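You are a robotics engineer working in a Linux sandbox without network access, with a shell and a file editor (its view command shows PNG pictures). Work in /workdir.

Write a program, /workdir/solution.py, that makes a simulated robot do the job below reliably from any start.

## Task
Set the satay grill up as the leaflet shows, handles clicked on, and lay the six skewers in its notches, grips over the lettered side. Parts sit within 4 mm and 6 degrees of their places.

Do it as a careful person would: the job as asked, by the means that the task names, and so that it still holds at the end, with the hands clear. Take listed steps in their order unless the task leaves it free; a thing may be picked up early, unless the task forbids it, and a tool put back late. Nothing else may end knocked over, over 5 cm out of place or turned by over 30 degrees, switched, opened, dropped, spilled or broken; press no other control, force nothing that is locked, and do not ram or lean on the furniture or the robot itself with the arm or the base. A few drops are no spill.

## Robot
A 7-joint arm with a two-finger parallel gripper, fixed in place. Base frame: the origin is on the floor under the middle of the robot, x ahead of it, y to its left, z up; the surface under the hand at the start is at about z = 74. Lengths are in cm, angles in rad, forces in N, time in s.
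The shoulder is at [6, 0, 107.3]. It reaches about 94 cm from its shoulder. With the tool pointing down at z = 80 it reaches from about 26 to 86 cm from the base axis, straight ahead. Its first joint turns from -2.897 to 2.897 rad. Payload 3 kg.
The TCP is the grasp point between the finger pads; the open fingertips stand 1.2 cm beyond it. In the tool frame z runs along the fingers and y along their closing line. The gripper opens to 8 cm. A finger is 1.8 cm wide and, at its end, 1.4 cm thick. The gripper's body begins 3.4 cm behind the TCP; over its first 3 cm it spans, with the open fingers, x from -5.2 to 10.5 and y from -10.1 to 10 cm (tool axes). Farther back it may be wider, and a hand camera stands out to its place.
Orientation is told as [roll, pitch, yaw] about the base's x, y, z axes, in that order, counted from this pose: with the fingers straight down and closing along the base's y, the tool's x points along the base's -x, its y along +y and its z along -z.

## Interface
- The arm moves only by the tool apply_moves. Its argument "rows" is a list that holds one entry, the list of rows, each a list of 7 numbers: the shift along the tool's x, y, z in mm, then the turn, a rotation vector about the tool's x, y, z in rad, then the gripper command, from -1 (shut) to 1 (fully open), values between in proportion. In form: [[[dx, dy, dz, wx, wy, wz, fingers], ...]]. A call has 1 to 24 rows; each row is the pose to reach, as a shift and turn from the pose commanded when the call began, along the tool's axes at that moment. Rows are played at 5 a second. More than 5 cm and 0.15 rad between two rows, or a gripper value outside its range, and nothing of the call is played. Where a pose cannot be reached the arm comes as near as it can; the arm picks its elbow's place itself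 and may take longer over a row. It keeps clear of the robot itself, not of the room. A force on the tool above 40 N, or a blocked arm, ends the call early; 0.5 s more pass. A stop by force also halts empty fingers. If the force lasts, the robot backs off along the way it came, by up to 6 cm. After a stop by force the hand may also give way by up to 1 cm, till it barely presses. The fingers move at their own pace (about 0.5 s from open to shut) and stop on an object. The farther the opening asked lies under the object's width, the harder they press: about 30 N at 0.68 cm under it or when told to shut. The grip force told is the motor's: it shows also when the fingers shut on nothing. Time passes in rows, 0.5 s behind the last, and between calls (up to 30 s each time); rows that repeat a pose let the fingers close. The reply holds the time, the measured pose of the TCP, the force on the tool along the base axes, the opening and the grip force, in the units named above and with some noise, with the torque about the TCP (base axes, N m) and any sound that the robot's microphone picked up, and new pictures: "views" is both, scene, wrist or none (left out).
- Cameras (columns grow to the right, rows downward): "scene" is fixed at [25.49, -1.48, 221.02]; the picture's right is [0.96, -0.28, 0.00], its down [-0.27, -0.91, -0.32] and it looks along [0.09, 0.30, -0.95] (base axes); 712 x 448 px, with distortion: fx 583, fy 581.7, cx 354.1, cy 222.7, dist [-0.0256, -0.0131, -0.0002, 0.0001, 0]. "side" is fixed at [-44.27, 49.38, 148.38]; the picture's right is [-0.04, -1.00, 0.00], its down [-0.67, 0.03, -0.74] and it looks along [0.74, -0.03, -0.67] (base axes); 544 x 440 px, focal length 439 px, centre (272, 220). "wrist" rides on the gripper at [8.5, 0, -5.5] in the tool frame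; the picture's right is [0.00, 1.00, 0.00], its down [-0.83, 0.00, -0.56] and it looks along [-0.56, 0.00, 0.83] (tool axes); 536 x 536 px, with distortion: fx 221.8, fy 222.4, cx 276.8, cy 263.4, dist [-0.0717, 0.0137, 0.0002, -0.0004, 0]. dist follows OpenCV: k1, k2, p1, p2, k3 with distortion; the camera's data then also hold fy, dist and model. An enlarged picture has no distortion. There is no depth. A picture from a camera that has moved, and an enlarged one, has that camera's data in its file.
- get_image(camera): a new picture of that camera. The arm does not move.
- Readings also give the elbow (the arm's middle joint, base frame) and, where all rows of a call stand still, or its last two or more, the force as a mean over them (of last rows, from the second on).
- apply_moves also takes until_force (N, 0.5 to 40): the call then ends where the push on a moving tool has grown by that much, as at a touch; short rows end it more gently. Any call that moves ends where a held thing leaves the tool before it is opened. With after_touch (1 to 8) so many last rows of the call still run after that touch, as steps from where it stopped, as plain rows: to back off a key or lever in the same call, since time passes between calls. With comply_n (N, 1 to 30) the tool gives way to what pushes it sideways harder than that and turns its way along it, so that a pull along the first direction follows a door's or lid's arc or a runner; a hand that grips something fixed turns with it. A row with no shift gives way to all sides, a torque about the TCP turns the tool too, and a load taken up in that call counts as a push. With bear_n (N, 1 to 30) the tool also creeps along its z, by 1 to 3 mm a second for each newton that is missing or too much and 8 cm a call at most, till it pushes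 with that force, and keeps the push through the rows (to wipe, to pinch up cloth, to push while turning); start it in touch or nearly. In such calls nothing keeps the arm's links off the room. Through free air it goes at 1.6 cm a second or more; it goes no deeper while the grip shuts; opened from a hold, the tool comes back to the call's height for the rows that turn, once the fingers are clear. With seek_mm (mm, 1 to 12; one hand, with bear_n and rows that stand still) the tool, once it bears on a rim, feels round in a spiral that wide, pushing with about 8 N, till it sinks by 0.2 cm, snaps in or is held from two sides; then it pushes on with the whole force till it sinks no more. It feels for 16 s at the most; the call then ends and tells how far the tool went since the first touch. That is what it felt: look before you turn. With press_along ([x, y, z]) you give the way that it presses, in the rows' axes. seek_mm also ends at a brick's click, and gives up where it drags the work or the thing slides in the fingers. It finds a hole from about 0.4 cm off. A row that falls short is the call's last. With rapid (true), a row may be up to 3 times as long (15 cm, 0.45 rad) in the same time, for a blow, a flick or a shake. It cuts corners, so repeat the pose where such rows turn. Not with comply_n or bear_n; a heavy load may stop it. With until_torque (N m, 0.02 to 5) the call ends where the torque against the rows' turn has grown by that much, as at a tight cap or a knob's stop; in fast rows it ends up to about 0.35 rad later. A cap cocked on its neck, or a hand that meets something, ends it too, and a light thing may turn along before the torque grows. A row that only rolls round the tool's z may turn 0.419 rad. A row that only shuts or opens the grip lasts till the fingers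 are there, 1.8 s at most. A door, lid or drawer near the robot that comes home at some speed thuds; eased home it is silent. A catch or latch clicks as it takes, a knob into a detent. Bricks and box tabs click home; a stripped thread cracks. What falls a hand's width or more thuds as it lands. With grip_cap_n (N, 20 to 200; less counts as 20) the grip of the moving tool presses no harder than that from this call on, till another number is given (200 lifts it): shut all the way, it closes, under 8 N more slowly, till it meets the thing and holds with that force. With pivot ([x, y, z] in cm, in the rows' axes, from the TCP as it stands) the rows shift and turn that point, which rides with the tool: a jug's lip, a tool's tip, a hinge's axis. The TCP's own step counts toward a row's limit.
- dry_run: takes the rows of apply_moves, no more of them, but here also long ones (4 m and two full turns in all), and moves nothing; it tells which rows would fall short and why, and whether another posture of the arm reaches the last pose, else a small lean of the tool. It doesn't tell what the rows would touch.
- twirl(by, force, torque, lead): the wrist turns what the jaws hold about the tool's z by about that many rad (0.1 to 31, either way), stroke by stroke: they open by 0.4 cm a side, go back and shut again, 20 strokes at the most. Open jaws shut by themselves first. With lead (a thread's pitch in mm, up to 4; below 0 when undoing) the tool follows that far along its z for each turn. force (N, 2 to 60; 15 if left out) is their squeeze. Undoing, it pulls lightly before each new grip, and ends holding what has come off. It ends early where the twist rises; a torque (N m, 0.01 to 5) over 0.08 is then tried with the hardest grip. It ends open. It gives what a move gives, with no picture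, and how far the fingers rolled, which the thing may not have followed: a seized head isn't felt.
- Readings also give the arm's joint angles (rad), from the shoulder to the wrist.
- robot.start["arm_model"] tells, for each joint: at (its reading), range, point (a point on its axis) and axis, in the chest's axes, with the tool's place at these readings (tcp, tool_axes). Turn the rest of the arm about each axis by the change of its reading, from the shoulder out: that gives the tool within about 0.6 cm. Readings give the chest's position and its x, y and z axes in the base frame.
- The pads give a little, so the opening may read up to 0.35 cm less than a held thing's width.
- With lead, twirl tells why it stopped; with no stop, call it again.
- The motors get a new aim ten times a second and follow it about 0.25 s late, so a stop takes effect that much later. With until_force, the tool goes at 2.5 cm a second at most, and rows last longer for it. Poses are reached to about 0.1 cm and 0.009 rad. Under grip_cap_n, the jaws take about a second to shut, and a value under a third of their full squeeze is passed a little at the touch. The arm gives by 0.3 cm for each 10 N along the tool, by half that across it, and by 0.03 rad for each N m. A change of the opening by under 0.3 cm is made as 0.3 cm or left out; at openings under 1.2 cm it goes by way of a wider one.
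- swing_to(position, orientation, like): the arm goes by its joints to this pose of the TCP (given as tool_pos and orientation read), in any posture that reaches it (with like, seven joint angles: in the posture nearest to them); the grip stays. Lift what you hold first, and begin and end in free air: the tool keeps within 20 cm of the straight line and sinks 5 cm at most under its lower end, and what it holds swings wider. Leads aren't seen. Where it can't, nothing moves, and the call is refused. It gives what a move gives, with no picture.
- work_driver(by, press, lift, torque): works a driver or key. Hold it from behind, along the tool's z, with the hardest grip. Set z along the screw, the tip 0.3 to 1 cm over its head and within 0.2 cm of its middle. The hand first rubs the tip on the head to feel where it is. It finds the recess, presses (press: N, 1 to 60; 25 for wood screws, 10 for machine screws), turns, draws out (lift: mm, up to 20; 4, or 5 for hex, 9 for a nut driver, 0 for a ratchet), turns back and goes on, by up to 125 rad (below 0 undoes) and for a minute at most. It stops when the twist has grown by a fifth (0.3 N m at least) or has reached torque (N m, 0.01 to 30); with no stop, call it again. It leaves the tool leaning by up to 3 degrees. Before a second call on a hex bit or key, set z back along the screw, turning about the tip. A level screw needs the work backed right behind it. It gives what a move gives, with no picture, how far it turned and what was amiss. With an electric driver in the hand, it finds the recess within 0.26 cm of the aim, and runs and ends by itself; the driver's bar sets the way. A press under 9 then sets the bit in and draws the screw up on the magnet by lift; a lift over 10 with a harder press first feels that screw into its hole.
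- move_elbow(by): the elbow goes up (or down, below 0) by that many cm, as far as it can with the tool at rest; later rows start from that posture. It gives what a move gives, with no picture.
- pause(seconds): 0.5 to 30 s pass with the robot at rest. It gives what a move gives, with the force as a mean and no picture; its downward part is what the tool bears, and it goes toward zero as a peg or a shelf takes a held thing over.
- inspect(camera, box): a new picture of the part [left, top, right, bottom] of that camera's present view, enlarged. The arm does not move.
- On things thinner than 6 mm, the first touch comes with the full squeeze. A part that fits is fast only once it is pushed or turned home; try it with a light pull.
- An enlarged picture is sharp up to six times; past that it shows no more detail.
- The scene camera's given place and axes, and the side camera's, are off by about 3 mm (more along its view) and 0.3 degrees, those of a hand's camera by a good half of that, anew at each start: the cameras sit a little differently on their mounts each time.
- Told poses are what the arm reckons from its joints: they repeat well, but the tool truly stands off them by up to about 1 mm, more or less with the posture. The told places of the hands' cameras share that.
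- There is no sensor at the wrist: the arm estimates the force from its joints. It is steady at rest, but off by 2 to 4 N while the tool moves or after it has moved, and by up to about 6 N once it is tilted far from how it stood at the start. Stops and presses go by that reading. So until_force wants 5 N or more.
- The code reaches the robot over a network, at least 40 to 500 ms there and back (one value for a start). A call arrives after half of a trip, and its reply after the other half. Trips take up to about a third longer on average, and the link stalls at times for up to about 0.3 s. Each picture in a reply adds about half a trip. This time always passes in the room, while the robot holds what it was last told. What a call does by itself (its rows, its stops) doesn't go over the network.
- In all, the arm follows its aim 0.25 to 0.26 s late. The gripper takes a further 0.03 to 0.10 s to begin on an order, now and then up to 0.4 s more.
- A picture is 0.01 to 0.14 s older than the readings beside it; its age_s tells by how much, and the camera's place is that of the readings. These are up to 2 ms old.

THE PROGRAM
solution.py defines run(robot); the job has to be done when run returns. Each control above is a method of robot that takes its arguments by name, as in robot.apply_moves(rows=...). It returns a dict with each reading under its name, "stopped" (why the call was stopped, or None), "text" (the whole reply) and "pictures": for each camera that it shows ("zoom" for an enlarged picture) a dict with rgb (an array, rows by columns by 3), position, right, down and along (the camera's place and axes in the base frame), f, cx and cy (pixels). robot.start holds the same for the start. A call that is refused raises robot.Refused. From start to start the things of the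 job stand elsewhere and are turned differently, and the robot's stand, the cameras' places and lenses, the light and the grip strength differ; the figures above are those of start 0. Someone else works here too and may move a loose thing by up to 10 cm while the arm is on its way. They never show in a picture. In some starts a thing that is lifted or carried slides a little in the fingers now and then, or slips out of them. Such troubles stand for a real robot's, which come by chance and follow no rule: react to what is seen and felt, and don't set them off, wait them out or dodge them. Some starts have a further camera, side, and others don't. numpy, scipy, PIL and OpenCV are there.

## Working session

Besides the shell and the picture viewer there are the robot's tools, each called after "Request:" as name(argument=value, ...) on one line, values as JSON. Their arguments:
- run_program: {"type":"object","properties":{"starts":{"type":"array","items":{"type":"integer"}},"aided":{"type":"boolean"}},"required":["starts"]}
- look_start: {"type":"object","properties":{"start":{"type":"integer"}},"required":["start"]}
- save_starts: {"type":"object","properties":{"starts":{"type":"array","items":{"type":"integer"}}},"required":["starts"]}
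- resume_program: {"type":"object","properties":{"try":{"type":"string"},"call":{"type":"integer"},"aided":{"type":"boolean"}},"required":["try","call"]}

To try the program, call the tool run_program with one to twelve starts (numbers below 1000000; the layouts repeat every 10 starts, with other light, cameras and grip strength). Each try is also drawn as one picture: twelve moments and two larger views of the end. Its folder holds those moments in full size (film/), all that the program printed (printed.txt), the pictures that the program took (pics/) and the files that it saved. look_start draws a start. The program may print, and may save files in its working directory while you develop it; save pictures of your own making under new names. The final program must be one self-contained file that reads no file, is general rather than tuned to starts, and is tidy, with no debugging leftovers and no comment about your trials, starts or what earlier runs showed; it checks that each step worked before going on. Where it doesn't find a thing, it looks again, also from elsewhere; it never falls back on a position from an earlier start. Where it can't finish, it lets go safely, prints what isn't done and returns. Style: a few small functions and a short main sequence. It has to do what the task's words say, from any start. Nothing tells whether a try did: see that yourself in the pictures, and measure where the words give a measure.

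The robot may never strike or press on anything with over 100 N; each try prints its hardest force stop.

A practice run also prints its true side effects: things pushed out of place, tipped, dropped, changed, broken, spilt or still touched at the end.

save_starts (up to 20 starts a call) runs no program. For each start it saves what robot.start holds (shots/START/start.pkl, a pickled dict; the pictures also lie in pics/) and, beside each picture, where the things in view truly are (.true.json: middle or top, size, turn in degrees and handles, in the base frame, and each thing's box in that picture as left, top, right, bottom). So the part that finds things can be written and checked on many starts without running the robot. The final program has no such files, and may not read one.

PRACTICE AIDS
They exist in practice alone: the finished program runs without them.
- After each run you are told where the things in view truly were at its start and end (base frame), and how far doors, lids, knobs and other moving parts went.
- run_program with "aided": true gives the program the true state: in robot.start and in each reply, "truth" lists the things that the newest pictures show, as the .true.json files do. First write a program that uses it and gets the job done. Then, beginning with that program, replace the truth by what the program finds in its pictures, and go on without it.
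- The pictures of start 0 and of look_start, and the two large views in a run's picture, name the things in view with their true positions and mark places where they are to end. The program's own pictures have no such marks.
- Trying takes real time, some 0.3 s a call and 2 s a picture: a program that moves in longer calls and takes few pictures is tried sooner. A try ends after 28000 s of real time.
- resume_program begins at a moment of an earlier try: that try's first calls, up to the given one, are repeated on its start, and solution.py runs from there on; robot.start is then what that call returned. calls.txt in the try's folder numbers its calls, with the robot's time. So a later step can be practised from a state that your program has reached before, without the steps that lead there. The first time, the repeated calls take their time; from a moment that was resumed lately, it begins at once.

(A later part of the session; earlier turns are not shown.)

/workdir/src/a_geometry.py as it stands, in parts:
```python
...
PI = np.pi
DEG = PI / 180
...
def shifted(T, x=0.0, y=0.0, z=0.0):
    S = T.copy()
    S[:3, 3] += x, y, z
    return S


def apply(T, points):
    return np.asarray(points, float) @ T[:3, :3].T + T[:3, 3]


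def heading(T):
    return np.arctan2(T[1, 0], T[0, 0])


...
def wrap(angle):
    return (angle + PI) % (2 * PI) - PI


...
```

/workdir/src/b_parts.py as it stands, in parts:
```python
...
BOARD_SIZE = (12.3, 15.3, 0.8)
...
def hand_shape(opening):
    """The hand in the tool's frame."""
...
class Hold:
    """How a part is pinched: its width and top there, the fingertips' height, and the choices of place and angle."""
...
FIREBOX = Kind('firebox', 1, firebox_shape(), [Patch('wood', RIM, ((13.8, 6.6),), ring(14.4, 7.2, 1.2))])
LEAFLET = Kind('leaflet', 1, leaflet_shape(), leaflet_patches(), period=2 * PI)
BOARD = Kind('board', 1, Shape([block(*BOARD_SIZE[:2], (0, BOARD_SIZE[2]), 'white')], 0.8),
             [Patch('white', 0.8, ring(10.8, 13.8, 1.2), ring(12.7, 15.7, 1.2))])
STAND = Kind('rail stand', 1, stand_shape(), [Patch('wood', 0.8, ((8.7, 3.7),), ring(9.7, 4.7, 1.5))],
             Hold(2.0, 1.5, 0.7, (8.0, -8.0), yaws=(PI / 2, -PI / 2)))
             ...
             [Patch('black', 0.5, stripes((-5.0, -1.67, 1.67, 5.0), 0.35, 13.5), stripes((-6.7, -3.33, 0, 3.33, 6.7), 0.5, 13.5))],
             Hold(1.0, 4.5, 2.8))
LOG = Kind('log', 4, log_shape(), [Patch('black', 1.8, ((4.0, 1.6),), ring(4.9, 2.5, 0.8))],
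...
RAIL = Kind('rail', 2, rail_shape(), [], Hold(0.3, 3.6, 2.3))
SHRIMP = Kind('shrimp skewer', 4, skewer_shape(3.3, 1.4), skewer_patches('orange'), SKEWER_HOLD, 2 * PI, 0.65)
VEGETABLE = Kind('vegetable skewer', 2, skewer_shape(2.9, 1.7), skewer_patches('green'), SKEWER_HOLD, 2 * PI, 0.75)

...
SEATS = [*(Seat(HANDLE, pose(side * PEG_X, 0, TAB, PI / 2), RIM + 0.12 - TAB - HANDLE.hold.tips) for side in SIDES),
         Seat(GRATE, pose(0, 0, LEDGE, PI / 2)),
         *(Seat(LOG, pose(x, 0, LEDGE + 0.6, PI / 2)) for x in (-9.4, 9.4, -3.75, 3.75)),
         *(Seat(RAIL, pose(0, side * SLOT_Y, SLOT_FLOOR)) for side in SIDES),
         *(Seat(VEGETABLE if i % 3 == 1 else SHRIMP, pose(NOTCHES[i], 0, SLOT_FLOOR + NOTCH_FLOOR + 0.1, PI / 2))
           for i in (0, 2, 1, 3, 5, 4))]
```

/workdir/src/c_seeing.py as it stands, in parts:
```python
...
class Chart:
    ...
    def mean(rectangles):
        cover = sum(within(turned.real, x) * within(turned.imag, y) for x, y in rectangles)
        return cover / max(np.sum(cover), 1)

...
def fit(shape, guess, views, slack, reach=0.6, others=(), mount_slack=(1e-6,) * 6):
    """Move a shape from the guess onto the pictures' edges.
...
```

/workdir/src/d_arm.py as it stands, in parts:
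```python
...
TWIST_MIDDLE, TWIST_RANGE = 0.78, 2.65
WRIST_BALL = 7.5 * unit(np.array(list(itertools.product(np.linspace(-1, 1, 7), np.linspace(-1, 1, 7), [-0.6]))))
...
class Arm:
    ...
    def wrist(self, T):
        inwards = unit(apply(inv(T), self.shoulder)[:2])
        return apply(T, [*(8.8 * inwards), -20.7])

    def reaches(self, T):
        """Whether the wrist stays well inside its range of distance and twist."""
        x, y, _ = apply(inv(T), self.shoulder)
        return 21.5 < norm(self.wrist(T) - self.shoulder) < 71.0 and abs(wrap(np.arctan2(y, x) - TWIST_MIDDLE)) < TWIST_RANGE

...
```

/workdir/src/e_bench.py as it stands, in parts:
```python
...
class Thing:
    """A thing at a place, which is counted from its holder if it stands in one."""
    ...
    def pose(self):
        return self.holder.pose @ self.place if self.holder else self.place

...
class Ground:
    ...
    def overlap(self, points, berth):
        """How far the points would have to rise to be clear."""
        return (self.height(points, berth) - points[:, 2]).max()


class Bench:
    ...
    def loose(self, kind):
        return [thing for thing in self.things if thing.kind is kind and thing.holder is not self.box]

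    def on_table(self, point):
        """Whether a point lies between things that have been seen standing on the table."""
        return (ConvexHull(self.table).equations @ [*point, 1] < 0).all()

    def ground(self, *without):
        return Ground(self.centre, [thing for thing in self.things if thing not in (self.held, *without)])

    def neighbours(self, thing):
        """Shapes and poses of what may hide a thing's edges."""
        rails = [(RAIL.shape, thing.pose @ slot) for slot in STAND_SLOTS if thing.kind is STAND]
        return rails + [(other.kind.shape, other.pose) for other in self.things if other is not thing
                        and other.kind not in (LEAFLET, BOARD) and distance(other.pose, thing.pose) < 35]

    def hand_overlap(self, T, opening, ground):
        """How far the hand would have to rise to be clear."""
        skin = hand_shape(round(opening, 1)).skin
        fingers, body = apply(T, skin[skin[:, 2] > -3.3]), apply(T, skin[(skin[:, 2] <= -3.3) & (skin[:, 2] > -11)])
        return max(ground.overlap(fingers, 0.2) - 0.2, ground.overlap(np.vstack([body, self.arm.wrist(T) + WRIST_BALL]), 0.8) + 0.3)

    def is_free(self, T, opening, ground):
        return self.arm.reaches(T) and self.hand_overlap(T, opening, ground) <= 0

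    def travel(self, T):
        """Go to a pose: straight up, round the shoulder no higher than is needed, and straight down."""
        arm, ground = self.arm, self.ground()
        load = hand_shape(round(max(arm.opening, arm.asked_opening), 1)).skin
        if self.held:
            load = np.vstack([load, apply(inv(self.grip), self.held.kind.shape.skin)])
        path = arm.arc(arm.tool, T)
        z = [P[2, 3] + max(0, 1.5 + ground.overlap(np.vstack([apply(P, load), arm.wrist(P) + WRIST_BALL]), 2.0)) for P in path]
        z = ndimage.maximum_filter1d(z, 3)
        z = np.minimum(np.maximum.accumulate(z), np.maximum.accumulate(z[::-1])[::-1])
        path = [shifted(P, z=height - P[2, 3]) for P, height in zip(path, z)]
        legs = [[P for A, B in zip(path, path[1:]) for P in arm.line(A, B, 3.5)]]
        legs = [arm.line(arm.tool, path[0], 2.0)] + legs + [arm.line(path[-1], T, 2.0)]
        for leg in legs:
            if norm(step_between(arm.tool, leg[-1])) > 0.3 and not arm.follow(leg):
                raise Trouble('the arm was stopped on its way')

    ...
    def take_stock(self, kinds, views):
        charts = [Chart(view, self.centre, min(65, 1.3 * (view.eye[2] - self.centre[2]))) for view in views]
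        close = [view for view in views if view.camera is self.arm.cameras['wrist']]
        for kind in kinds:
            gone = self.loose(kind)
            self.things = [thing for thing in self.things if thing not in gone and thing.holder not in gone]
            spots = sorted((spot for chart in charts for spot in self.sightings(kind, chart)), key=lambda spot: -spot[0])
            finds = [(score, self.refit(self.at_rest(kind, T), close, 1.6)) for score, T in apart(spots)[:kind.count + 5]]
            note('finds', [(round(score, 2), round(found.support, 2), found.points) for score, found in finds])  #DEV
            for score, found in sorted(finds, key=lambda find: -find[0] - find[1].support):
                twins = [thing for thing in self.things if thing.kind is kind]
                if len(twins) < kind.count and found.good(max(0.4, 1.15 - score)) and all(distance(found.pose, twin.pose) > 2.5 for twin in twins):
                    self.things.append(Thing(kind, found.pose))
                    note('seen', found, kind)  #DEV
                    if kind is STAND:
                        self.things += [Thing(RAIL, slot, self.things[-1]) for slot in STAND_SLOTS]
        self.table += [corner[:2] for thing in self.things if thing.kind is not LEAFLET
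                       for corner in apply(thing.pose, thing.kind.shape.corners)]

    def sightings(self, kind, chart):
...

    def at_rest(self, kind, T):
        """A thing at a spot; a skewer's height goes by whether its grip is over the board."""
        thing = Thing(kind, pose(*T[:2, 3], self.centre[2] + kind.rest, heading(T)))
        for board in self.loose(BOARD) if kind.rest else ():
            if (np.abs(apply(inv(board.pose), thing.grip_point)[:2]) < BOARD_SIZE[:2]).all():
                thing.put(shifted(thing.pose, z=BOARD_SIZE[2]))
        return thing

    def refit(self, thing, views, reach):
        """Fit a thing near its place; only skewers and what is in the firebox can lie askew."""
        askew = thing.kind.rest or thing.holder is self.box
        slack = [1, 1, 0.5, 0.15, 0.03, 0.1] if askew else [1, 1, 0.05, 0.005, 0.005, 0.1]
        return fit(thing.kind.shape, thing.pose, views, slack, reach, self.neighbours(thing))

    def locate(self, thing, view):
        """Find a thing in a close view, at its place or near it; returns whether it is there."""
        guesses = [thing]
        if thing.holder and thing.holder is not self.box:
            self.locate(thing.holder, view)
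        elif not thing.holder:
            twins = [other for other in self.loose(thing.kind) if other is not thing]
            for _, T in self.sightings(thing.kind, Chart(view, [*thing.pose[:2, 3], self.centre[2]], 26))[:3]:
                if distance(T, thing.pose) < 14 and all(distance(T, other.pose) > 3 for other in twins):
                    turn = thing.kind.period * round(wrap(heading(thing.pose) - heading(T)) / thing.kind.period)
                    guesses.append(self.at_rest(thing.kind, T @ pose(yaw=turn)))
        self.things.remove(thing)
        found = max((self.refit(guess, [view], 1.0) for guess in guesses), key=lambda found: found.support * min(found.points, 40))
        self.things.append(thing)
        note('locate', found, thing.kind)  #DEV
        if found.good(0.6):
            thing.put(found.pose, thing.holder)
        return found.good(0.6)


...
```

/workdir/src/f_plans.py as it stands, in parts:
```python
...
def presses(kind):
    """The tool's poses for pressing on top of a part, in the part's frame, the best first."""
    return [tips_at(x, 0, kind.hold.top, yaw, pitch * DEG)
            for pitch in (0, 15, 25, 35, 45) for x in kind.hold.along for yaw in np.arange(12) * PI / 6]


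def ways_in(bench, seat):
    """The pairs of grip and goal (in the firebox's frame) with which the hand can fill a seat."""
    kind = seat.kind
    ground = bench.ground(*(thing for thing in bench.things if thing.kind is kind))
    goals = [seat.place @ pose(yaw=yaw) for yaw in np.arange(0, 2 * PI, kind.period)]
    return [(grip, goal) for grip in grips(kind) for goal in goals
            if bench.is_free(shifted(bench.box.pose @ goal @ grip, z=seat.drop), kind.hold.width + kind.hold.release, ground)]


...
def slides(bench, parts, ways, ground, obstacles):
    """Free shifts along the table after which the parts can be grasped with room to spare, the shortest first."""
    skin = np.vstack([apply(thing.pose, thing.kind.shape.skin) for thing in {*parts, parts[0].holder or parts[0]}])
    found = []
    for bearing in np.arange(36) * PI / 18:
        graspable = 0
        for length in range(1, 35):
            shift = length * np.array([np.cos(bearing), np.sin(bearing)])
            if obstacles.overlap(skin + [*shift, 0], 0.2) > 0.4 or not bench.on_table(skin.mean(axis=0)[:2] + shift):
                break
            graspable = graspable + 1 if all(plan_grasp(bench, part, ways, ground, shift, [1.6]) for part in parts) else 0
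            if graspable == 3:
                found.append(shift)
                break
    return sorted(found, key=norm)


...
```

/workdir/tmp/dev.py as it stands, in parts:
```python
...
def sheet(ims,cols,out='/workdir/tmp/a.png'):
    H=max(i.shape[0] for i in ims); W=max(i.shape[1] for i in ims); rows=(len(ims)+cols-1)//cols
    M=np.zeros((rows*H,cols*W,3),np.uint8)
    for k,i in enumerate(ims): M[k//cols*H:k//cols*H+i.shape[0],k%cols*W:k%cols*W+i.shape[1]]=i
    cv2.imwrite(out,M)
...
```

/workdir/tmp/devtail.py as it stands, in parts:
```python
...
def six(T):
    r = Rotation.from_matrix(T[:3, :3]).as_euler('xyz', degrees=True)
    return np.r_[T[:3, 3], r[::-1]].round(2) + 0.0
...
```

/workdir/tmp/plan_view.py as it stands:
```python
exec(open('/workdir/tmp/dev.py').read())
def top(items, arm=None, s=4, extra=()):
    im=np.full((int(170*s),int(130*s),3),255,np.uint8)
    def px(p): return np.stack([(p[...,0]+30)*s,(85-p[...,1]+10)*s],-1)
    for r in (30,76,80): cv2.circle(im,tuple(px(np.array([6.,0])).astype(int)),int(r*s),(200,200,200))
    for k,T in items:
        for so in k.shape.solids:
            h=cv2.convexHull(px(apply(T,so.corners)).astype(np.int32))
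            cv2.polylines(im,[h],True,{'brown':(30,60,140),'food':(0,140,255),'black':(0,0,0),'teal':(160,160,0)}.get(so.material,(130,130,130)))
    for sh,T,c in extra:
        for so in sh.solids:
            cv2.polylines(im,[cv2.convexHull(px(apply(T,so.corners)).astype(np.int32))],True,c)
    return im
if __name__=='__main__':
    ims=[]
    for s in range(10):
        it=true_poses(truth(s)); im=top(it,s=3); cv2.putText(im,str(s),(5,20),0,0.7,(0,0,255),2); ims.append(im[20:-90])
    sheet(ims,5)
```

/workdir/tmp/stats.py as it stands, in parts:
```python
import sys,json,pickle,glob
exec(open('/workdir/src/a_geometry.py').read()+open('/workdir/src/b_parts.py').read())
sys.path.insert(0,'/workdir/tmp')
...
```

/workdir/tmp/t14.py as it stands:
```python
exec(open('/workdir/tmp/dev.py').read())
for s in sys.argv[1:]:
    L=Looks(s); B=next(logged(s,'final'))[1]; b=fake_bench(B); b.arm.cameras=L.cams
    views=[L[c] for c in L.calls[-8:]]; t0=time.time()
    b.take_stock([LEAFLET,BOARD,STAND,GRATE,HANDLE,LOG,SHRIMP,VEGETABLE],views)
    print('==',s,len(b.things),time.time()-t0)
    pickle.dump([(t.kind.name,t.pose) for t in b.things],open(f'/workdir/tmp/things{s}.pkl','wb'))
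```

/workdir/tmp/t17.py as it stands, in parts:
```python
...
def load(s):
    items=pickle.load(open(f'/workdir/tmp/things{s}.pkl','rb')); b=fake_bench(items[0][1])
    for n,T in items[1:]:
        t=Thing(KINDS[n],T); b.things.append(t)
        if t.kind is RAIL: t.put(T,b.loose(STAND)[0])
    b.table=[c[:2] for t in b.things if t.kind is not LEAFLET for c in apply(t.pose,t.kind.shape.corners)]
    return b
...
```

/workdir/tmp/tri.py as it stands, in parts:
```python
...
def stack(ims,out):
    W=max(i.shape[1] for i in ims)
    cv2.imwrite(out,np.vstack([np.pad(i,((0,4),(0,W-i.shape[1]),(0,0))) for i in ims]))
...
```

View /workdir/tmp/a.png

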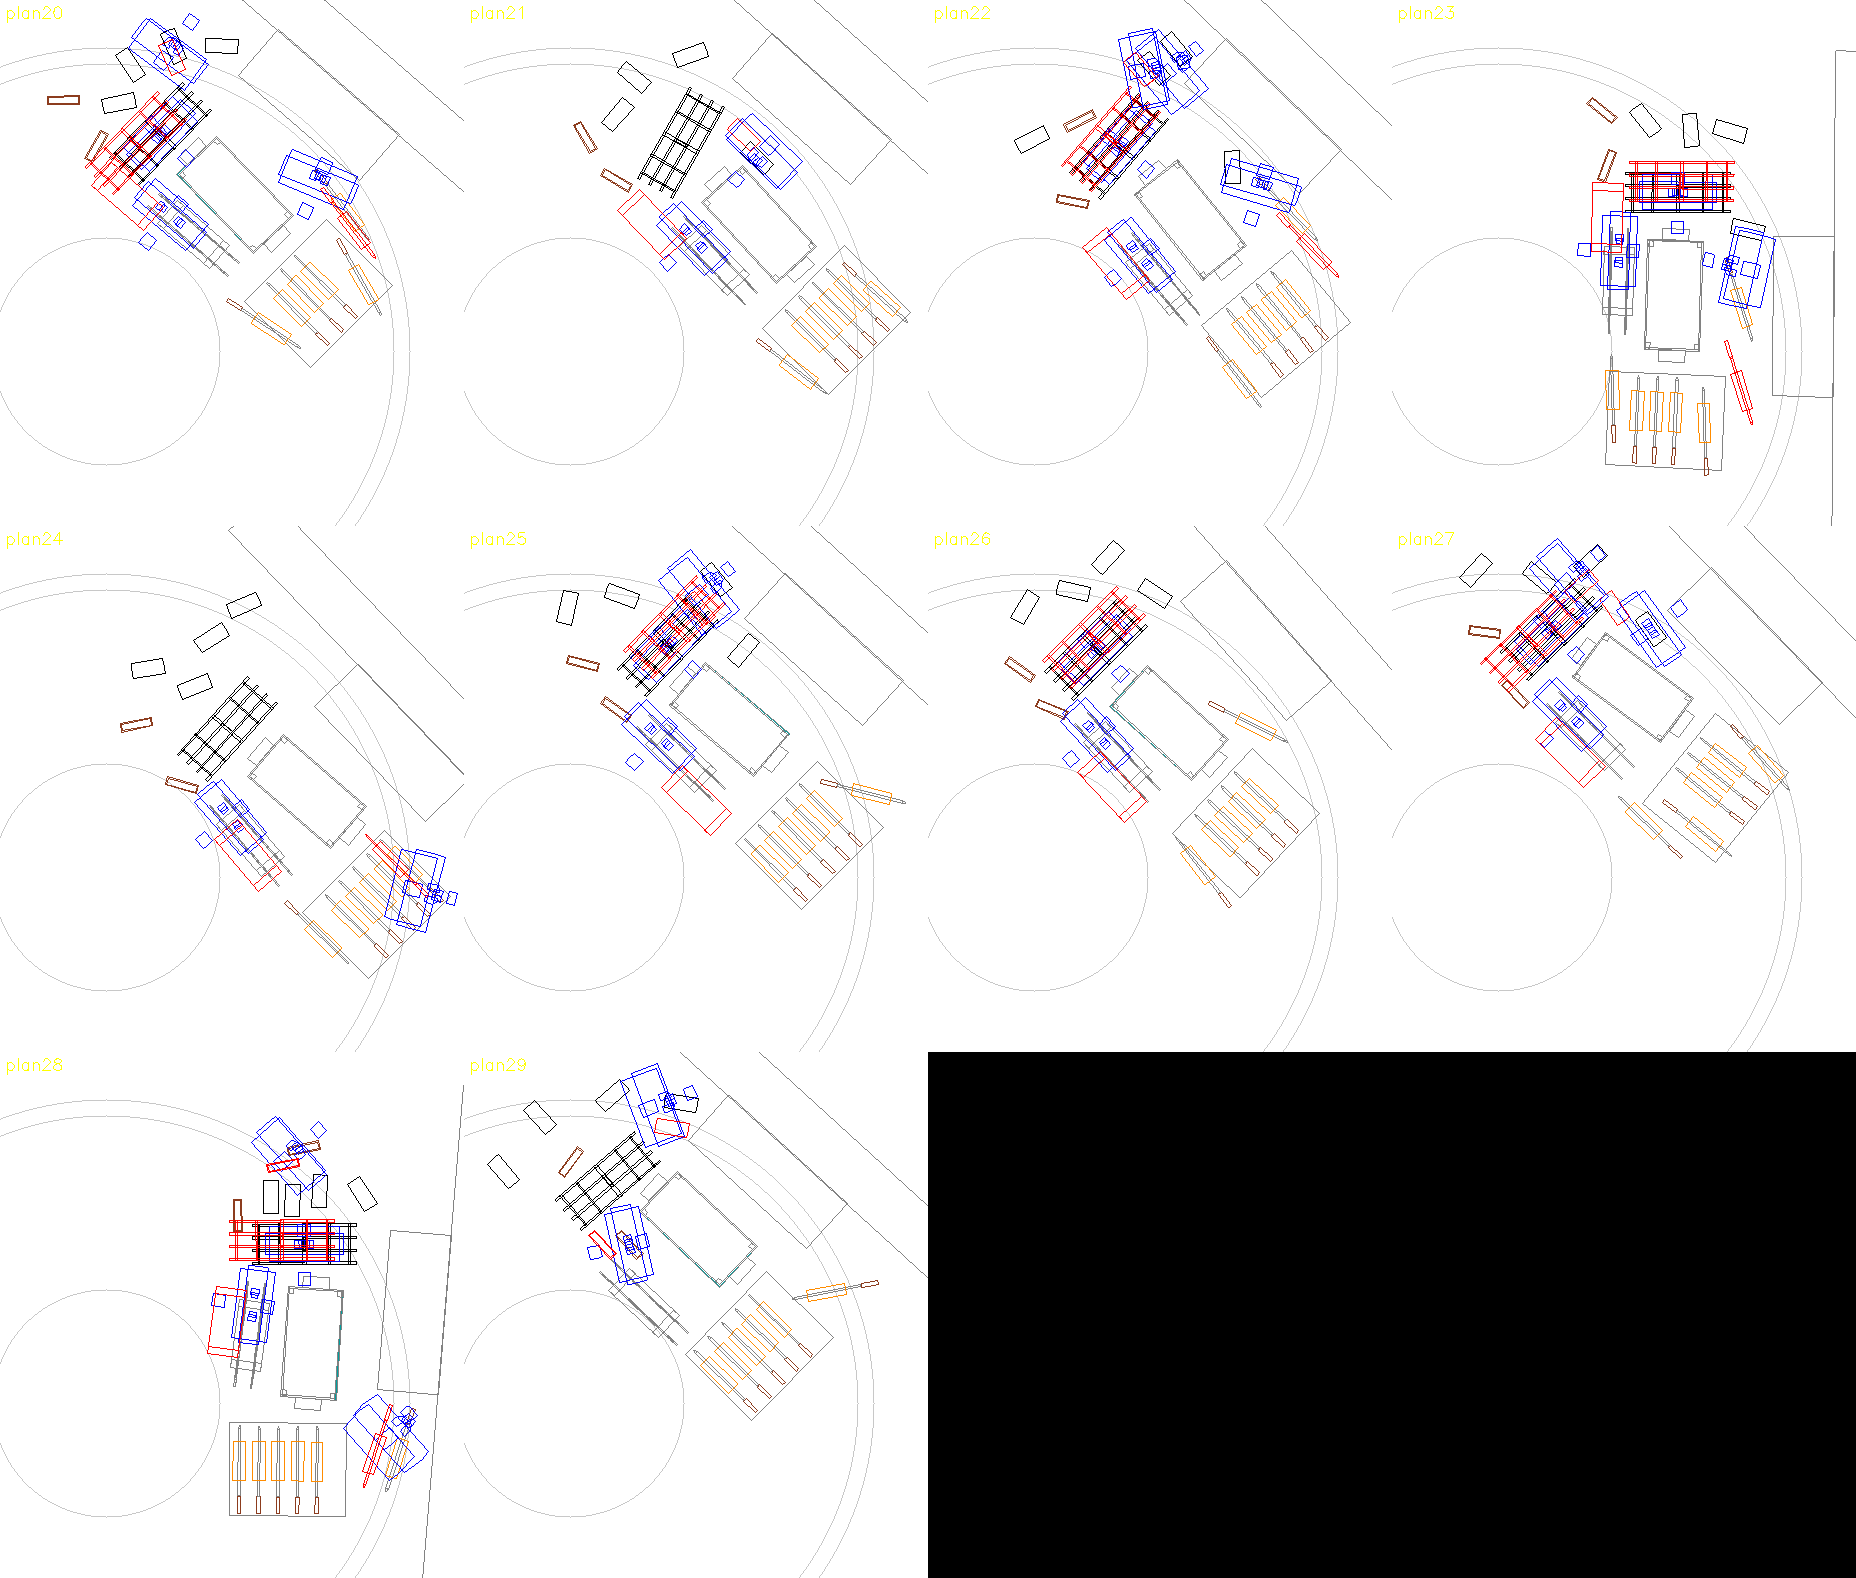

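```bash
cd /workdir && python - <<'EOF'
p='src/b_parts.py'; s=open(p).read()
s=s.replace("for x in (-9.4, 9.4, -3.75, 3.75)","for x in (-9.33, 9.33, -3.75, 3.75)")
s=s.replace("Hold(1.0, 4.5, 2.8))","Hold(1.0, 4.5, 2.8, pitches=(0.0, 15 * DEG)))")
s=s.replace("2 * PI, 0.65)","2 * PI, 0.7)").replace("2 * PI, 0.75)","2 * PI, 0.8)")
open(p,'w').write(s)
p='src/d_arm.py'; s=open(p).read()
s=s.replace("""        return 21.5 < norm(self.wrist(T) - self.shoulder) < 71.0 and abs(wrap(np.arctan2(y, x) - TWIST_MIDDLE)) < TWIST_RANGE""",
"""        stretch = self.wrist(T) - self.shoulder
        return norm(stretch[:2]) > 21.5 and norm(stretch) < 71 and abs(wrap(np.arctan2(y, x) - TWIST_MIDDLE)) < TWIST_RANGE""")
open(p,'w').write(s)
p='src/e_bench.py'; s=open(p).read()
s=s.replace("(ConvexHull(self.table).equations @ [*point, 1] < 0).all()","(ConvexHull(self.table).equations @ [*point, 1] < -2).all()")
s=s.replace("lies between things","lies well between things")
a=s.index("    def hand_overlap"); b=s.index("    def travel")
s=s[:a]+'''    def is_free(self, T, opening, ground, berth=0.2):
        """Whether the arm reaches a pose, with the fingers, the hand and the wrist clear."""
        if not self.arm.reaches(T):
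            return False
        skin = hand_shape(round(opening, 1)).skin
        fingers, body = apply(T, skin[skin[:, 2] > -3.3]), apply(T, skin[(skin[:, 2] <= -3.3) & (skin[:, 2] > -11)])
        return ground.overlap(fingers, berth) < 0.2 and ground.overlap(np.vstack([body, self.arm.wrist(T) + WRIST_BALL]), 0.8) < -0.3

'''+s[b:]
a=s.index("    def at_rest"); b=s.index("    def locate")
s=s[:a]+'''    def at_rest(self, kind, T):
        """A thing at a spot; a skewer's food and its grip each lie on the table or on the board."""
        T = pose(*T[:2, 3], self.centre[2] + kind.rest, heading(T))
        for board in self.loose(BOARD) if kind.rest else ():
            ends = apply(inv(board.pose) @ T, [[-1.5, 0, 0], [kind.hold.along[0], 0, 0]])
            food, grip = BOARD_SIZE[2] * (np.abs(ends[:, :2]) < BOARD_SIZE[:2]).all(axis=1)
            T = shifted(T, z=food) @ pose(pitch=max(grip - food - 0.2, 0) / -kind.hold.along[0])
        return Thing(kind, T)

    def refit(self, thing, views, reach):
        """Fit a thing near its place; only a skewer's height and slope are in doubt."""
        slack = [1, 1, 0.15, 0.005, 0.02, 0.1] if thing.kind.rest else [1, 1, 0.03, 0.005, 0.005, 0.1]
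        return fit(thing.kind.shape, thing.pose, views, slack, reach, self.neighbours(thing))

'''+s[b:]
open(p,'w').write(s)
p='src/f_plans.py'; s=open(p).read()
s=s.replace("kind.hold.width + kind.hold.release, ground)]","kind.hold.width + kind.hold.release, ground, 0)]")
open(p,'w').write(s)
EOF
(python tmp/t14.py 20 21 22 23 24 > tmp/o1.txt &  python tmp/t14.py 25 26 27 28 29 > tmp/o2.txt; wait); grep -h -E "==|vegetable|shrimp" tmp/o1.txt tmp/o2.txt | sed 's/\[0 0s\] seen//' | cut -c1-110
(python tmp/t17.py 20 21 22 23 24 > tmp/o1.txt &  python tmp/t17.py 25 26 27 28 29 > tmp/o2.txt; wait); cat tmp/o1.txt tmp/o2.txt; python tmp/mk.py tmp/a.png 4 tmp/plan2?.png
```

```text
 [61.98 18.5 75.56 135.18 -0.99 -0.04] s=0.80 n=271 err=[0. 0.2 0.1 0.2] shrimp skewer
 [58.27 15. 75.58 134.8 0.46 0.01] s=0.78 n=303 err=[0.2 0.2 0.1 -0.2] shrimp skewer
 [54.7 11.36 75.51 134.86 0.88 0.01] s=0.76 n=353 err=[0.1 0.2 0. -0.1] shrimp skewer
 [49.31 5.76 75.37 -34. -0.82 -0.01] s=0.73 n=286 err=[-0.1 -0.2 0. -1.] tilt=15 shrimp skewer
 [69.36 36.52 74.81 -52.54 0.12 0.02] s=0.79 n=387 err=[0.3 0.1 0. 0.5] vegetable skewer
 [73.59 17.41 75.63 -60.05 -0.18 0.03] s=0.76 n=299 err=[0.2 -0.1 0. -0.1] vegetable skewer
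== 20 19 55.8506600856781
 [72.6 7.92 75.42 135.06 0.16 0.] s=0.89 n=290 err=[0.1 0.1 -0.1 0.1] shrimp skewer
 [68.99 4.32 75.4 134.92 0.02 0.] s=0.88 n=270 err=[0. 0. -0.1 -0.1] shrimp skewer
 [76.23 11.49 75.53 135.17 -0.22 -0.01] s=0.86 n=294 err=[0. 0.1 0. 0.2] shrimp skewer
 [66.02 -5.5 74.86 -37.99 0.37 0.03] s=0.74 n=294 err=[0. 0. -0.2 0.] tilt=21 shrimp skewer
 [79.8 15.09 75.66 135.14 0.07 -0.01] s=0.81 n=275 err=[0.1 0.1 0.1 0.1] vegetable skewer
 [87.84 13.68 75.68 -42.53 0.08 -0.01] s=0.77 n=371 err=[0. -0.1 0.1 -0.5] vegetable skewer
== 21 19 50.33803939819336
 [66.25 7.28 75.52 129.58 0.17 0.] s=0.84 n=258 err=[0. -0.1 0. -0.4] shrimp skewer
 [70.19 10.51 75.48 129.68 0.33 -0.02] s=0.83 n=268 err=[0. 0. 0. -0.3] shrimp skewer
 [59.87 -7.43 75.08 -52.07 -0.14 -0.01] s=0.77 n=263 err=[0.2 0. 0. -0.1] tilt=22 shrimp skewer
 [62.36 4.02 75.51 129.51 0.05 0.] s=0.76 n=268 err=[0. -0.1 0. -0.5] shrimp skewer
 [74.02 35.66 75.02 -45.89 -0.29 0.01] s=0.88 n=408 err=[0.1 0.1 0.2 0.1] vegetable skewer
 [74.09 13.78 75.83 129.53 -0.02 0.] s=0.75 n=298 err=[0. 0. 0.2 -0.5] vegetable skewer
== 22 19 45.95883250236511
 [35.92 -10.24 75.62 91.58 -0.38 0.02] s=0.97 n=198 err=[0.2 0. 0.1 -0.4] shrimp skewer
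 [47.45 -15.97 75.55 87.32 -0.07 0.] s=0.94 n=294 err=[0.1 0.1 0. 0.3] shrimp skewer
 [52.5 -16.19 75.63 87.42 -0.35 0.] s=0.92 n=297 err=[0.1 0.1 0.1 0.4] shrimp skewer
 [42.35 -15.73 75.52 87.4 0.09 0.] s=0.91 n=243 err=[0.2 0.1 0. 0.4] shrimp skewer
 [69.94 11.39 75. -72.73 0.1 -0.01] s=0.96 n=386 err=[0. 0. 0.2 0.3] vegetable skewer
 [60.13 -18.9 75.73 92.2 -0.11 -0.01] s=0.94 n=240 err=[0.1 0.1 0.1 0.2] vegetable skewer
== 23 19 44.83037304878235
 [77.32 -3.94 75.44 135.08 0.27 0.] s=0.83 n=310 err=[-0.1 0.1 -0.1 0.1] shrimp skewer
 [73.65 -7.51 75.35 134.99 0.05 0.] s=0.78 n=284 err=[0. 0.1 -0.2 0.] shrimp skewer
 [70.04 -11.15 75.33 134.94 0.32 -0.01] s=0.68 n=262 err=[-0.1 0.2 -0.2 -0.1] shrimp skewer
 [62.97 -16.21 74.78 -44.6 1.52 0.06] s=0.64 n=314 err=[0.1 -0.2 -0.4 0.4] tilt=29 shrimp skewer
 [84.52 3.27 75.66 135.09 -0.31 0.] s=0.79 n=294 err=[-0.1 0.1 0.1 0.1] vegetable skewer
 [81.05 -0.49 75.66 135.22 -0.26 0.] s=0.74 n=275 err=[-0.3 0.1 0.1 0.2] vegetable skewer
== 24 19 48.62360763549805
 [61.89 7.19 75.41 135.19 0.45 0.] s=0.57 n=314 err=[0.2 0.2 -0.1 0.2] shrimp skewer
 [58.31 3.54 75.52 135.16 0.54 0.] s=0.57 n=265 err=[0.1 0.2 0. 0.2] shrimp skewer
 [69.13 14.31 75.57 135.2 -0.52 0.01] s=0.56 n=256 err=[-0.1 0.2 0.1 0.2] shrimp skewer
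 [65.44 10.88 75.4 135.01 0.29 0.01] s=0.54 n=286 err=[0.1 0.1 -0.1 0.] shrimp skewer
 [85.13 21.82 75.02 -14.01 3.2 -0.14] s=0.82 n=268 err=[0.1 -0.2 -0.4 -1.] tilt=10 vegetable skewer
 [72.71 17.94 75.7 135.03 -0.34 -0.01] s=0.67 n=262 err=[0. 0.2 0.1 0.] vegetable skewer
== 25 19 46.29470491409302
 [61.8 17.58 75.49 136.61 0.03 0.] s=0.91 n=271 err=[0.1 0.1 0. -0.4] shrimp skewer
 [48.91 3.1 75.27 128.24 -1.01 -0.02] s=0.89 n=246 err=[0.1 0.2 0.1 0.2] tilt=23 shrimp skewer
 [58.29 13.88 75.47 136.63 0.29 0.01] s=0.86 n=300 err=[0.1 0.1 0. -0.4] shrimp skewer
 [54.76 10.19 75.49 136.68 0.2 0.] s=0.86 n=350 err=[0.2 0.1 0. -0.3] shrimp skewer
 [65.24 21.27 75.69 136.65 -0.17 -0.02] s=0.91 n=272 err=[0.1 0.2 0.1 -0.3] vegetable skewer
 [64.2 39.57 74.88 -26.64 -0.1 -0.02] s=0.87 n=290 err=[0. -0.1 0.1 -0.6] vegetable skewer
== 26 19 44.8233904838562
 [60.09 11.37 75.53 -39.17 -0.15 -0.01] s=0.83 n=225 err=[0.1 -0.2 0. -0.2] shrimp skewer
 [44.23 14.68 74.74 135.6 -0.6 0.] s=0.83 n=207 err=[0. 0.2 0. -0.4] shrimp skewer
 [59.76 22.85 75.35 140.79 0.18 0.] s=0.79 n=345 err=[0. 0.1 -0.2 -0.2] shrimp skewer
 [62.98 26.84 75.22 141.01 -0.07 0.] s=0.80 n=285 err=[0. 0.1 -0.3 0.] shrimp skewer
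 [66.15 30.76 75.52 140.92 -0.1 -0.02] s=0.85 n=258 err=[0. 0.1 -0.1 -0.1] vegetable skewer
 [76.31 29.66 75.55 -48.36 -0.02 0.] s=0.78 n=311 err=[0.2 -0.2 0. -0.4] vegetable skewer
== 27 19 49.05080223083496
 [40.89 -15.23 75.51 89.54 0.3 0.01] s=0.95 n=213 err=[0.1 0. 0. 0.5] shrimp skewer
 [46.02 -15.26 75.54 89.41 0.05 0.] s=0.89 n=234 err=[0. -0.1 0. 0.4] shrimp skewer
 [56.22 -15.38 75.65 89.58 -0.33 -0.01] s=0.88 n=306 err=[0. -0.1 0.2 0.6] shrimp skewer
 [51.12 -15.35 75.65 89.54 -0.5 -0.01] s=0.85 n=292 err=[0. -0.1 0.2 0.5] shrimp skewer
 [61.31 -15.46 75.78 89.6 -0.31 0.] s=0.93 n=302 err=[0. -0.1 0.2 0.6] vegetable skewer
 [82.36 -14.56 74.9 -108.42 -0.61 0.02] s=0.68 n=314 err=[-0.2 -0.1 0.1 -1.4] vegetable skewer
== 28 19 45.20308971405029
 [48.7 11.07 75.58 135.37 -0.84 0.01] s=0.84 n=248 err=[0. 0.1 0.1 0.4] shrimp skewer
 [52.27 14.74 75.56 135.5 -0.66 -0.01] s=0.79 n=290 err=[0. 0. 0.1 0.5] shrimp skewer
 [55.9 18.34 75.58 135.49 -0.69 0.] s=0.74 n=317 err=[0. 0. 0.1 0.5] shrimp skewer
 [45.07 7.38 75.46 135.54 0.08 0.03] s=0.73 n=205 err=[0. 0.2 0. 0.5] shrimp skewer
 [59.48 21.99 75.7 135.56 -0.71 0.] s=0.79 n=300 err=[0. 0. 0.1 0.6] vegetable skewer
 [73.3 29.13 74.96 -169.07 -1.2 0.] s=0.69 n=319 err=[0.1 -0.1 0.1 -0.1] vegetable skewer
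== 29 19 43.4123899936676
20 2s hand r54 | hand r67 | grat r59 l15 | log r64 x-3 | log r73 x-3 | slide log r83 l15 d3 (0s) | log r76 x-3 | slide log r85 l25 d8 (0s) | log r77 x-3 | slide rail  r40 l0 d22 (0s) | rail r43 | rail r47 | shri r36 | shri r57 | vege r68 | shri r61 | shri r65 | slide veget r73 l0 d6 (1s) | vege r71 x-10
21 2s hand r46 | hand r56 | grat r62 | log r63 | log r74 | slide log r70 l15 d7 (1s) | log r73 x3 | slide log r82 l15 d5 (0s) | log r77 x-3 | slide rail  r44 l0 d21 (0s) | rail r41 | rail r45 | shri r50 x-13 tight | shri r71 | vege r76 tight | shri r75 | shri r79 | vege r81 l15 x-10
22 5s hand r41 | hand r62 | grat r58 l15 | log r56 | slide log r71 l0 d9 (0s) | log r71 x3 | slide log r81 l15 d3 (0s) | log r78 x-3 | slide log r86 l35 d11 (0s) | log r77 x-3 | slide rail  r37 l0 d26 (1s) | rail r36 | rail r40 | shri r64 | shri r68 | vege r76 | shri r72 | !!no shrimp skewer can be reached | slide veget r74 l0 d11 (1s) | vege r74 x-10
23 3s hand r56 | hand r69 | grat r63 l15 | log r72 | log r73 | log r75 x-3 | slide log r83 l15 d6 (0s) | log r77 x3 | slide rail  r41 l0 d17 (0s) | rail r44 | rail r47 | shri r37 | shri r45 | vege r63 | shri r49 | shri r54 | !!no vegetable skewer can be reached
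24 2s hand r31 | hand r41 | grat r50 | log r55 | log r56 | log r66 x-3 | log r78 x-3 | rail r37 | slide rail  r36 l0 d4 (0s) | rail r39 | shri r49 l2 | shri r75 | vege r84 l30 | shri r77 | shri r80 l15 | slide veget r87 l35 d4 (0s) | vege r82 l15 x-10
25 2s hand r46 | hand r56 | grat r66 l15 | log r71 | log r78 x3 | log r75 x-3 | slide log r87 l35 d9 (0s) | log r77 x-3 | slide rail  r44 l0 d21 (0s) | rail r48 | rail r52 | shri r61 | shri r64 | vege r72 l3 | shri r68 | shri r72 | vege r76
26 4s hand r44 | hand r55 | grat r62 l15 | log r71 | log r76 | slide log r81 l15 d4 (0s) | log r78 x3 | slide log r84 l15 d7 (0s) | log r76 x-3 | slide rail  r41 l0 d20 (0s) | rail r46 | rail r49 | shri r51 l1 x-13 | shri r57 | vege r69 | shri r61 | shri r65 | !!no vegetable skewer can be reached
27 2s hand r48 | hand r65 | grat r67 l15 | log r78 x-3 | log r79 x-3 | slide log r77 l0 d11 (1s) | log r79 x3 | slide log r84 l25 d7 (0s) | log r77 x-3 | rail r42 | slide rail  r47 l0 d7 (0s) | rail r40 | shri r47 | shri r49 | vege r73 | shri r65 | shri r69 | vege r73
28 2s hand r60 | slide handl r85 l25 d10 (0s) | hand r77 | grat r67 l15 | log r79 | slide log r69 l0 d3 (0s) | log r68 | log r70 x-3 | slide log r87 l35 d10 (0s) | log r77 x-3 | rail r40 | slide rail  r46 l0 d19 (0s) | rail r51 | shri r44 | shri r48 | vege r62 | shri r52 | shri r57 | !!no vegetable skewer can be reached
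29 2s hand r63 | slide handl r44 l0 d7 (1s) | hand r43 | grat r59 | log r63 | log r75 | slide log r79 l0 d3 (0s) | log r76 x-3 | slide log r84 l25 d7 (0s) | log r77 x3 | rail r31 | rail r35 | shri r47 | shri r51 | vege r63 | shri r55 | shri r59 | vege r85 l29
```

```bash
cd /workdir && cat > tmp/t18.py <<'EOF'
exec(open('/workdir/tmp/t17.py').read().split("if __name__")[0])
ims=[]
for s,kind,sel in (('22',SHRIMP,2),('23',VEGETABLE,0),('26',VEGETABLE,1),('28',VEGETABLE,1)):
    b=load(s); part=b.loose(kind)[sel]; seat=SEATS[-1] if kind is VEGETABLE else SEATS[-2]
    b.things=[t for t in b.things if t is part or t.kind in (FIREBOX,LEAFLET,BOARD,STAND)]
    ways=ways_in(b,seat); g=b.ground(part); sl=slides(b,[part],ways,g,g)
    P=[p for p in presses(kind) if b.is_free(part.pose@p,0,g)]
    print(s,six(part.pose),len(ways),[x.round(0) for x in sl],len(P),'start overlap',g.overlap(apply(part.pose,kind.shape.skin),0.2))
    im=top([(t.kind,t.pose) for t in b.things],s=6,extra=[(hand_shape(0),part.pose@p,(255,0,0)) for p in P[:1]])
    h=ConvexHull(b.table); pts=h.points[h.vertices]; cv2.polylines(im,[np.stack([(pts[:,0]+30)*6,(95-pts[:,1])*6],-1).astype(np.int32)],True,(0,200,0)); ims.append(im[50:-200,150:])
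sheet(ims,2)
EOF
python tmp/t18.py
```

```text
Traceback (most recent call last):
  File "/workdir/tmp/t18.py", line 1, in <module>
    exec(open('/workdir/tmp/t17.py').read().split("if __name__")[0])
    ~~~~^^^^^^^^^^^^^^^^^^^^^^^^^^^^^^^^^^^^^^^^^^^^^^^^^^^^^^^^^^^^
  File "<string>", line 1
    exec(open('/workdir/tmp/plan_view.py').read().split("
                                                        ^
SyntaxError: unterminated string literal (detected at line 1)
```

View /workdir/tmp/a.png

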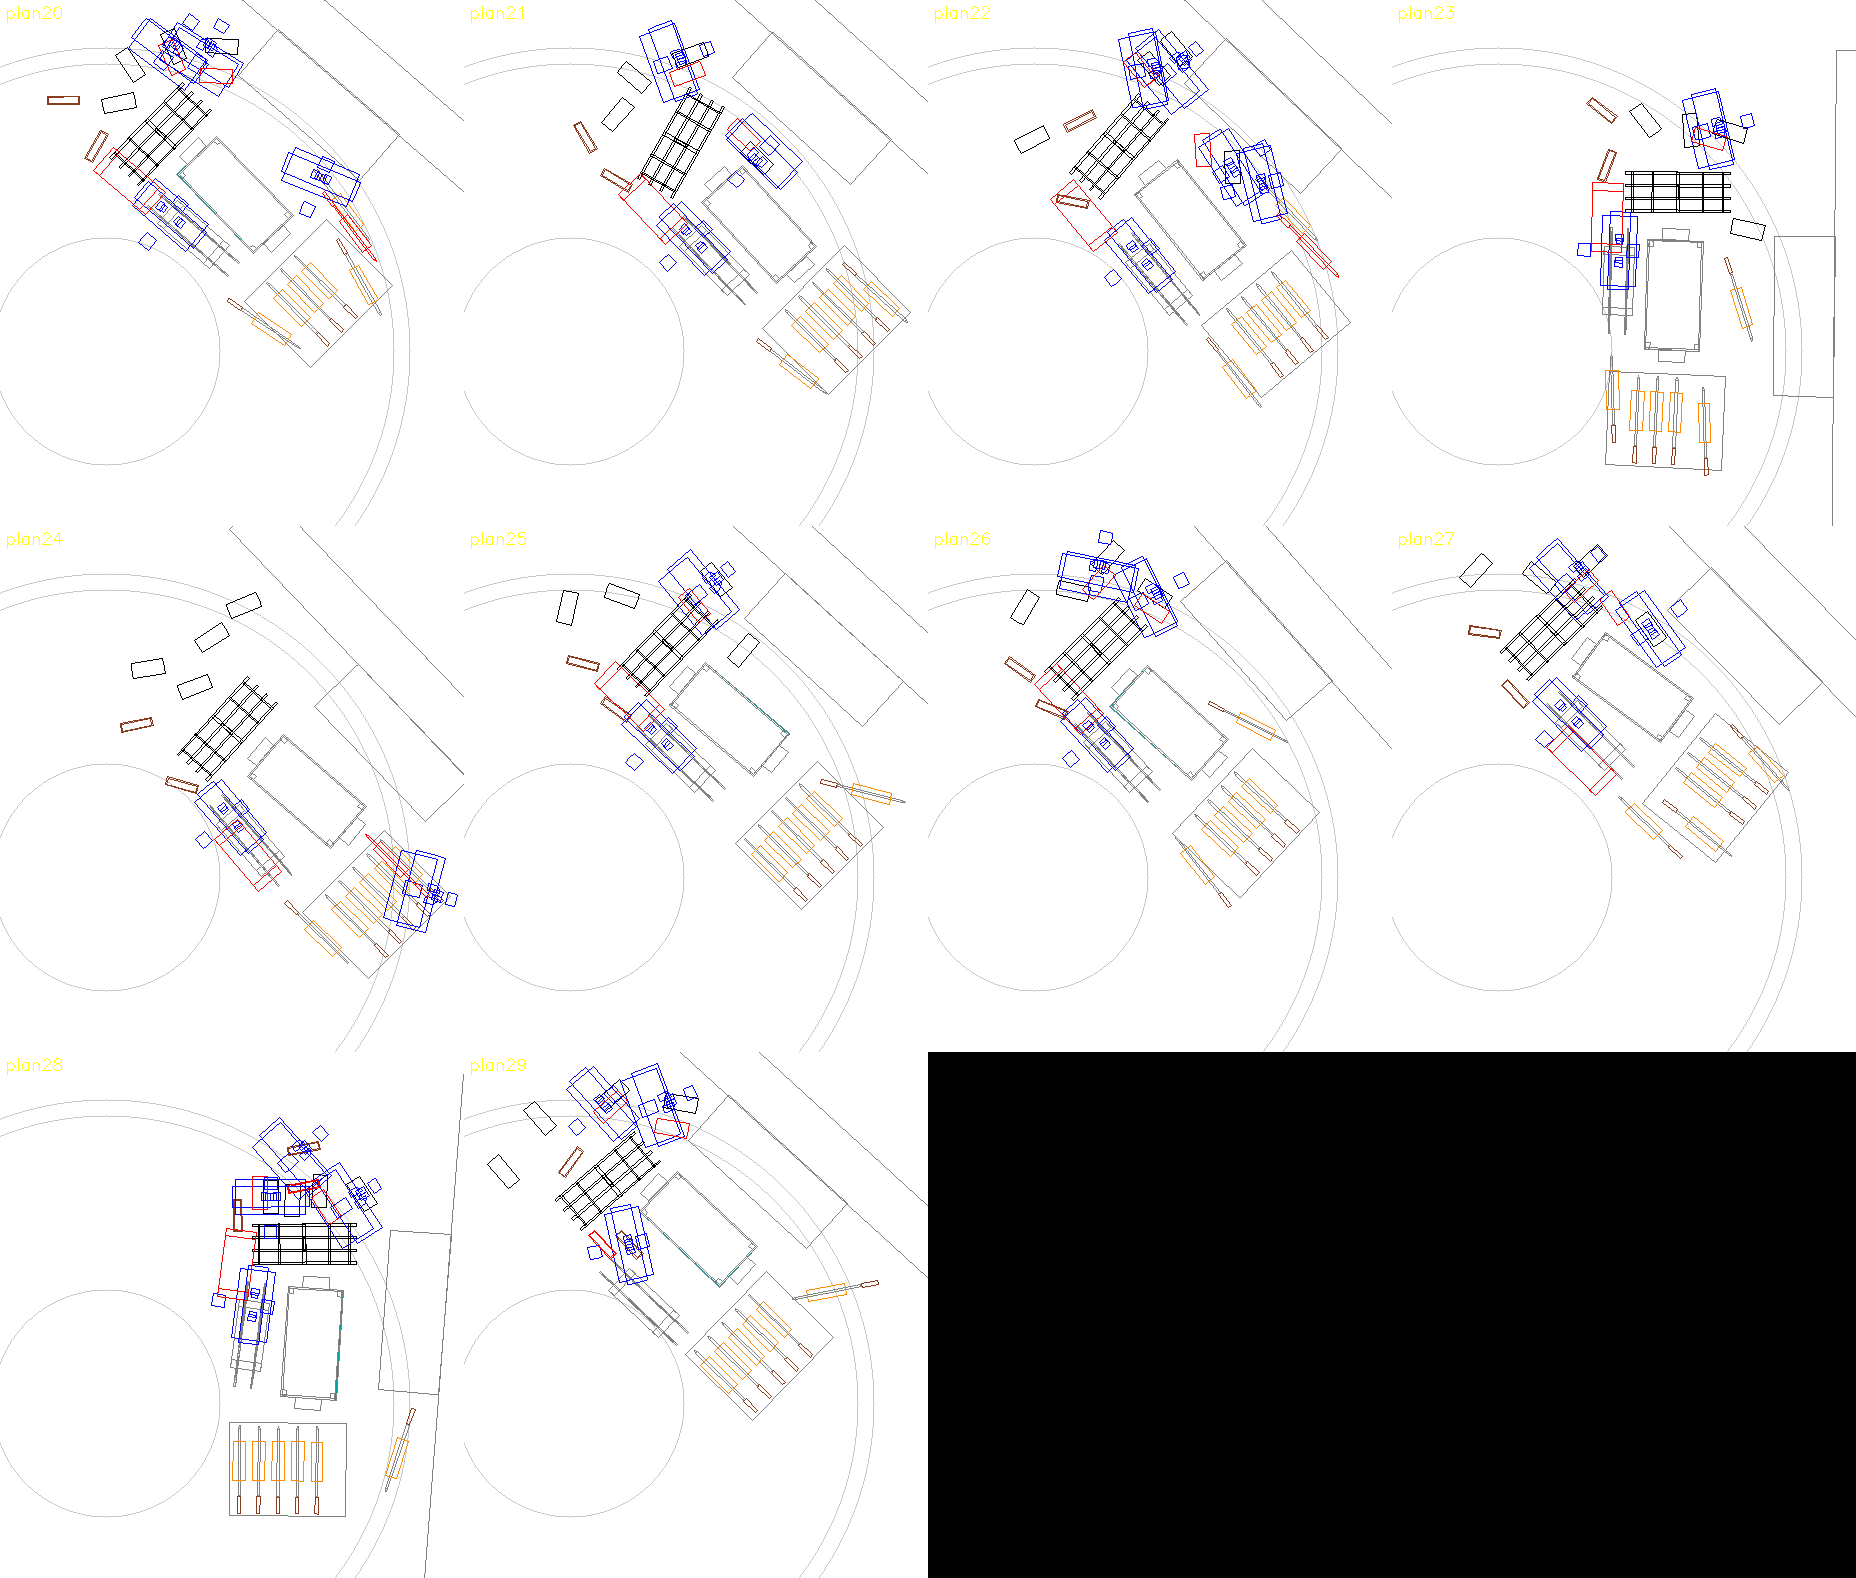

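```bash
cd /workdir && python - <<'EOF'
p='src/e_bench.py'; s=open(p).read()
a=s.index("    def on_table"); b=s.index("    def ground")
s=s[:a]+'''    def overhang(self, point):
        """How far a point lies outside the stretch of table that things have been seen to stand on."""
        return (ConvexHull(self.table).equations @ [*point, 1]).max()

'''+s[b:]
s=s.replace("""        self.table += [corner[:2] for thing in self.things if thing.kind is not LEAFLET
                       for corner in apply(thing.pose, thing.kind.shape.corners)]
""","""        self.table += [corner[:2] for thing in self.things for corner in apply(thing.pose, thing.kind.shape.solids[0].corners)]
""")
open(p,'w').write(s)
p='src/f_plans.py'; s=open(p).read()
s=s.replace("""    found = []
    for bearing""","""    middle = skin.mean(axis=0)[:2]
    step, overhang = np.clip(obstacles.overlap(skin, 0.2) + 0.1, 0.4, 1.0), max(bench.overhang(middle) + 0.5, -2)
    found = []
    for bearing""")
s=s.replace("> 0.4 or not bench.on_table(skin.mean(axis=0)[:2] + shift):","> step or bench.overhang(middle + shift) > overhang:")
open(p,'w').write(s)
p='tmp/t17.py'; s=open(p).read()
s=s.replace("b.table=[c[:2] for t in b.things if t.kind is not LEAFLET for c in apply(t.pose,t.kind.shape.corners)]","b.table=[c[:2] for t in b.things for c in apply(t.pose,t.kind.shape.solids[0].corners)]")
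open(p,'w').write(s)
p='tmp/t18.py'; s=open(p).read()
s=s.replace(""".split("if __name__")[0]""",""".split("\\nif __name__")[0]""")
open(p,'w').write(s)
EOF
python tmp/t18.py
```

```text
22 [ 59.87  -7.43  75.08 -52.07  -0.14  -0.01] 21 [array([-1.,  7.]), array([-2.,  7.]), array([-3.,  6.]), array([-4.,  5.]), array([-5.,  4.]), array([0., 8.]), array([2., 9.]), array([ 4., 10.]), array([ 9., 15.])] 162 start overlap 0.47605556702879426
23 [ 69.94  11.39  75.   -72.73   0.1   -0.01] 19 [array([ 6., 10.]), array([ 4., 12.]), array([ 2., 14.]), array([ 0., 15.]), array([-3., 17.]), array([-6., 17.]), array([ -0., -22.])] 22 start overlap -0.1713035502696698
26 [ 64.2   39.57  74.88 -26.64  -0.1   -0.02] 24 [array([ 7., -8.]), array([ 9., -8.]), array([-17.,  21.]), array([-22.,  19.])] 10 start overlap -0.09496382485019694
28 [  82.36  -14.56   74.9  -108.42   -0.61    0.02] 24 [array([-6.,  2.]), array([-6.,  1.]), array([-6.,  0.]), array([-6., -1.]), array([-6.,  4.]), array([-7., -2.]), array([-6., -4.]), array([-6., -5.]), array([-6., -7.])] 0 start overlap 0.03758486867874922
```

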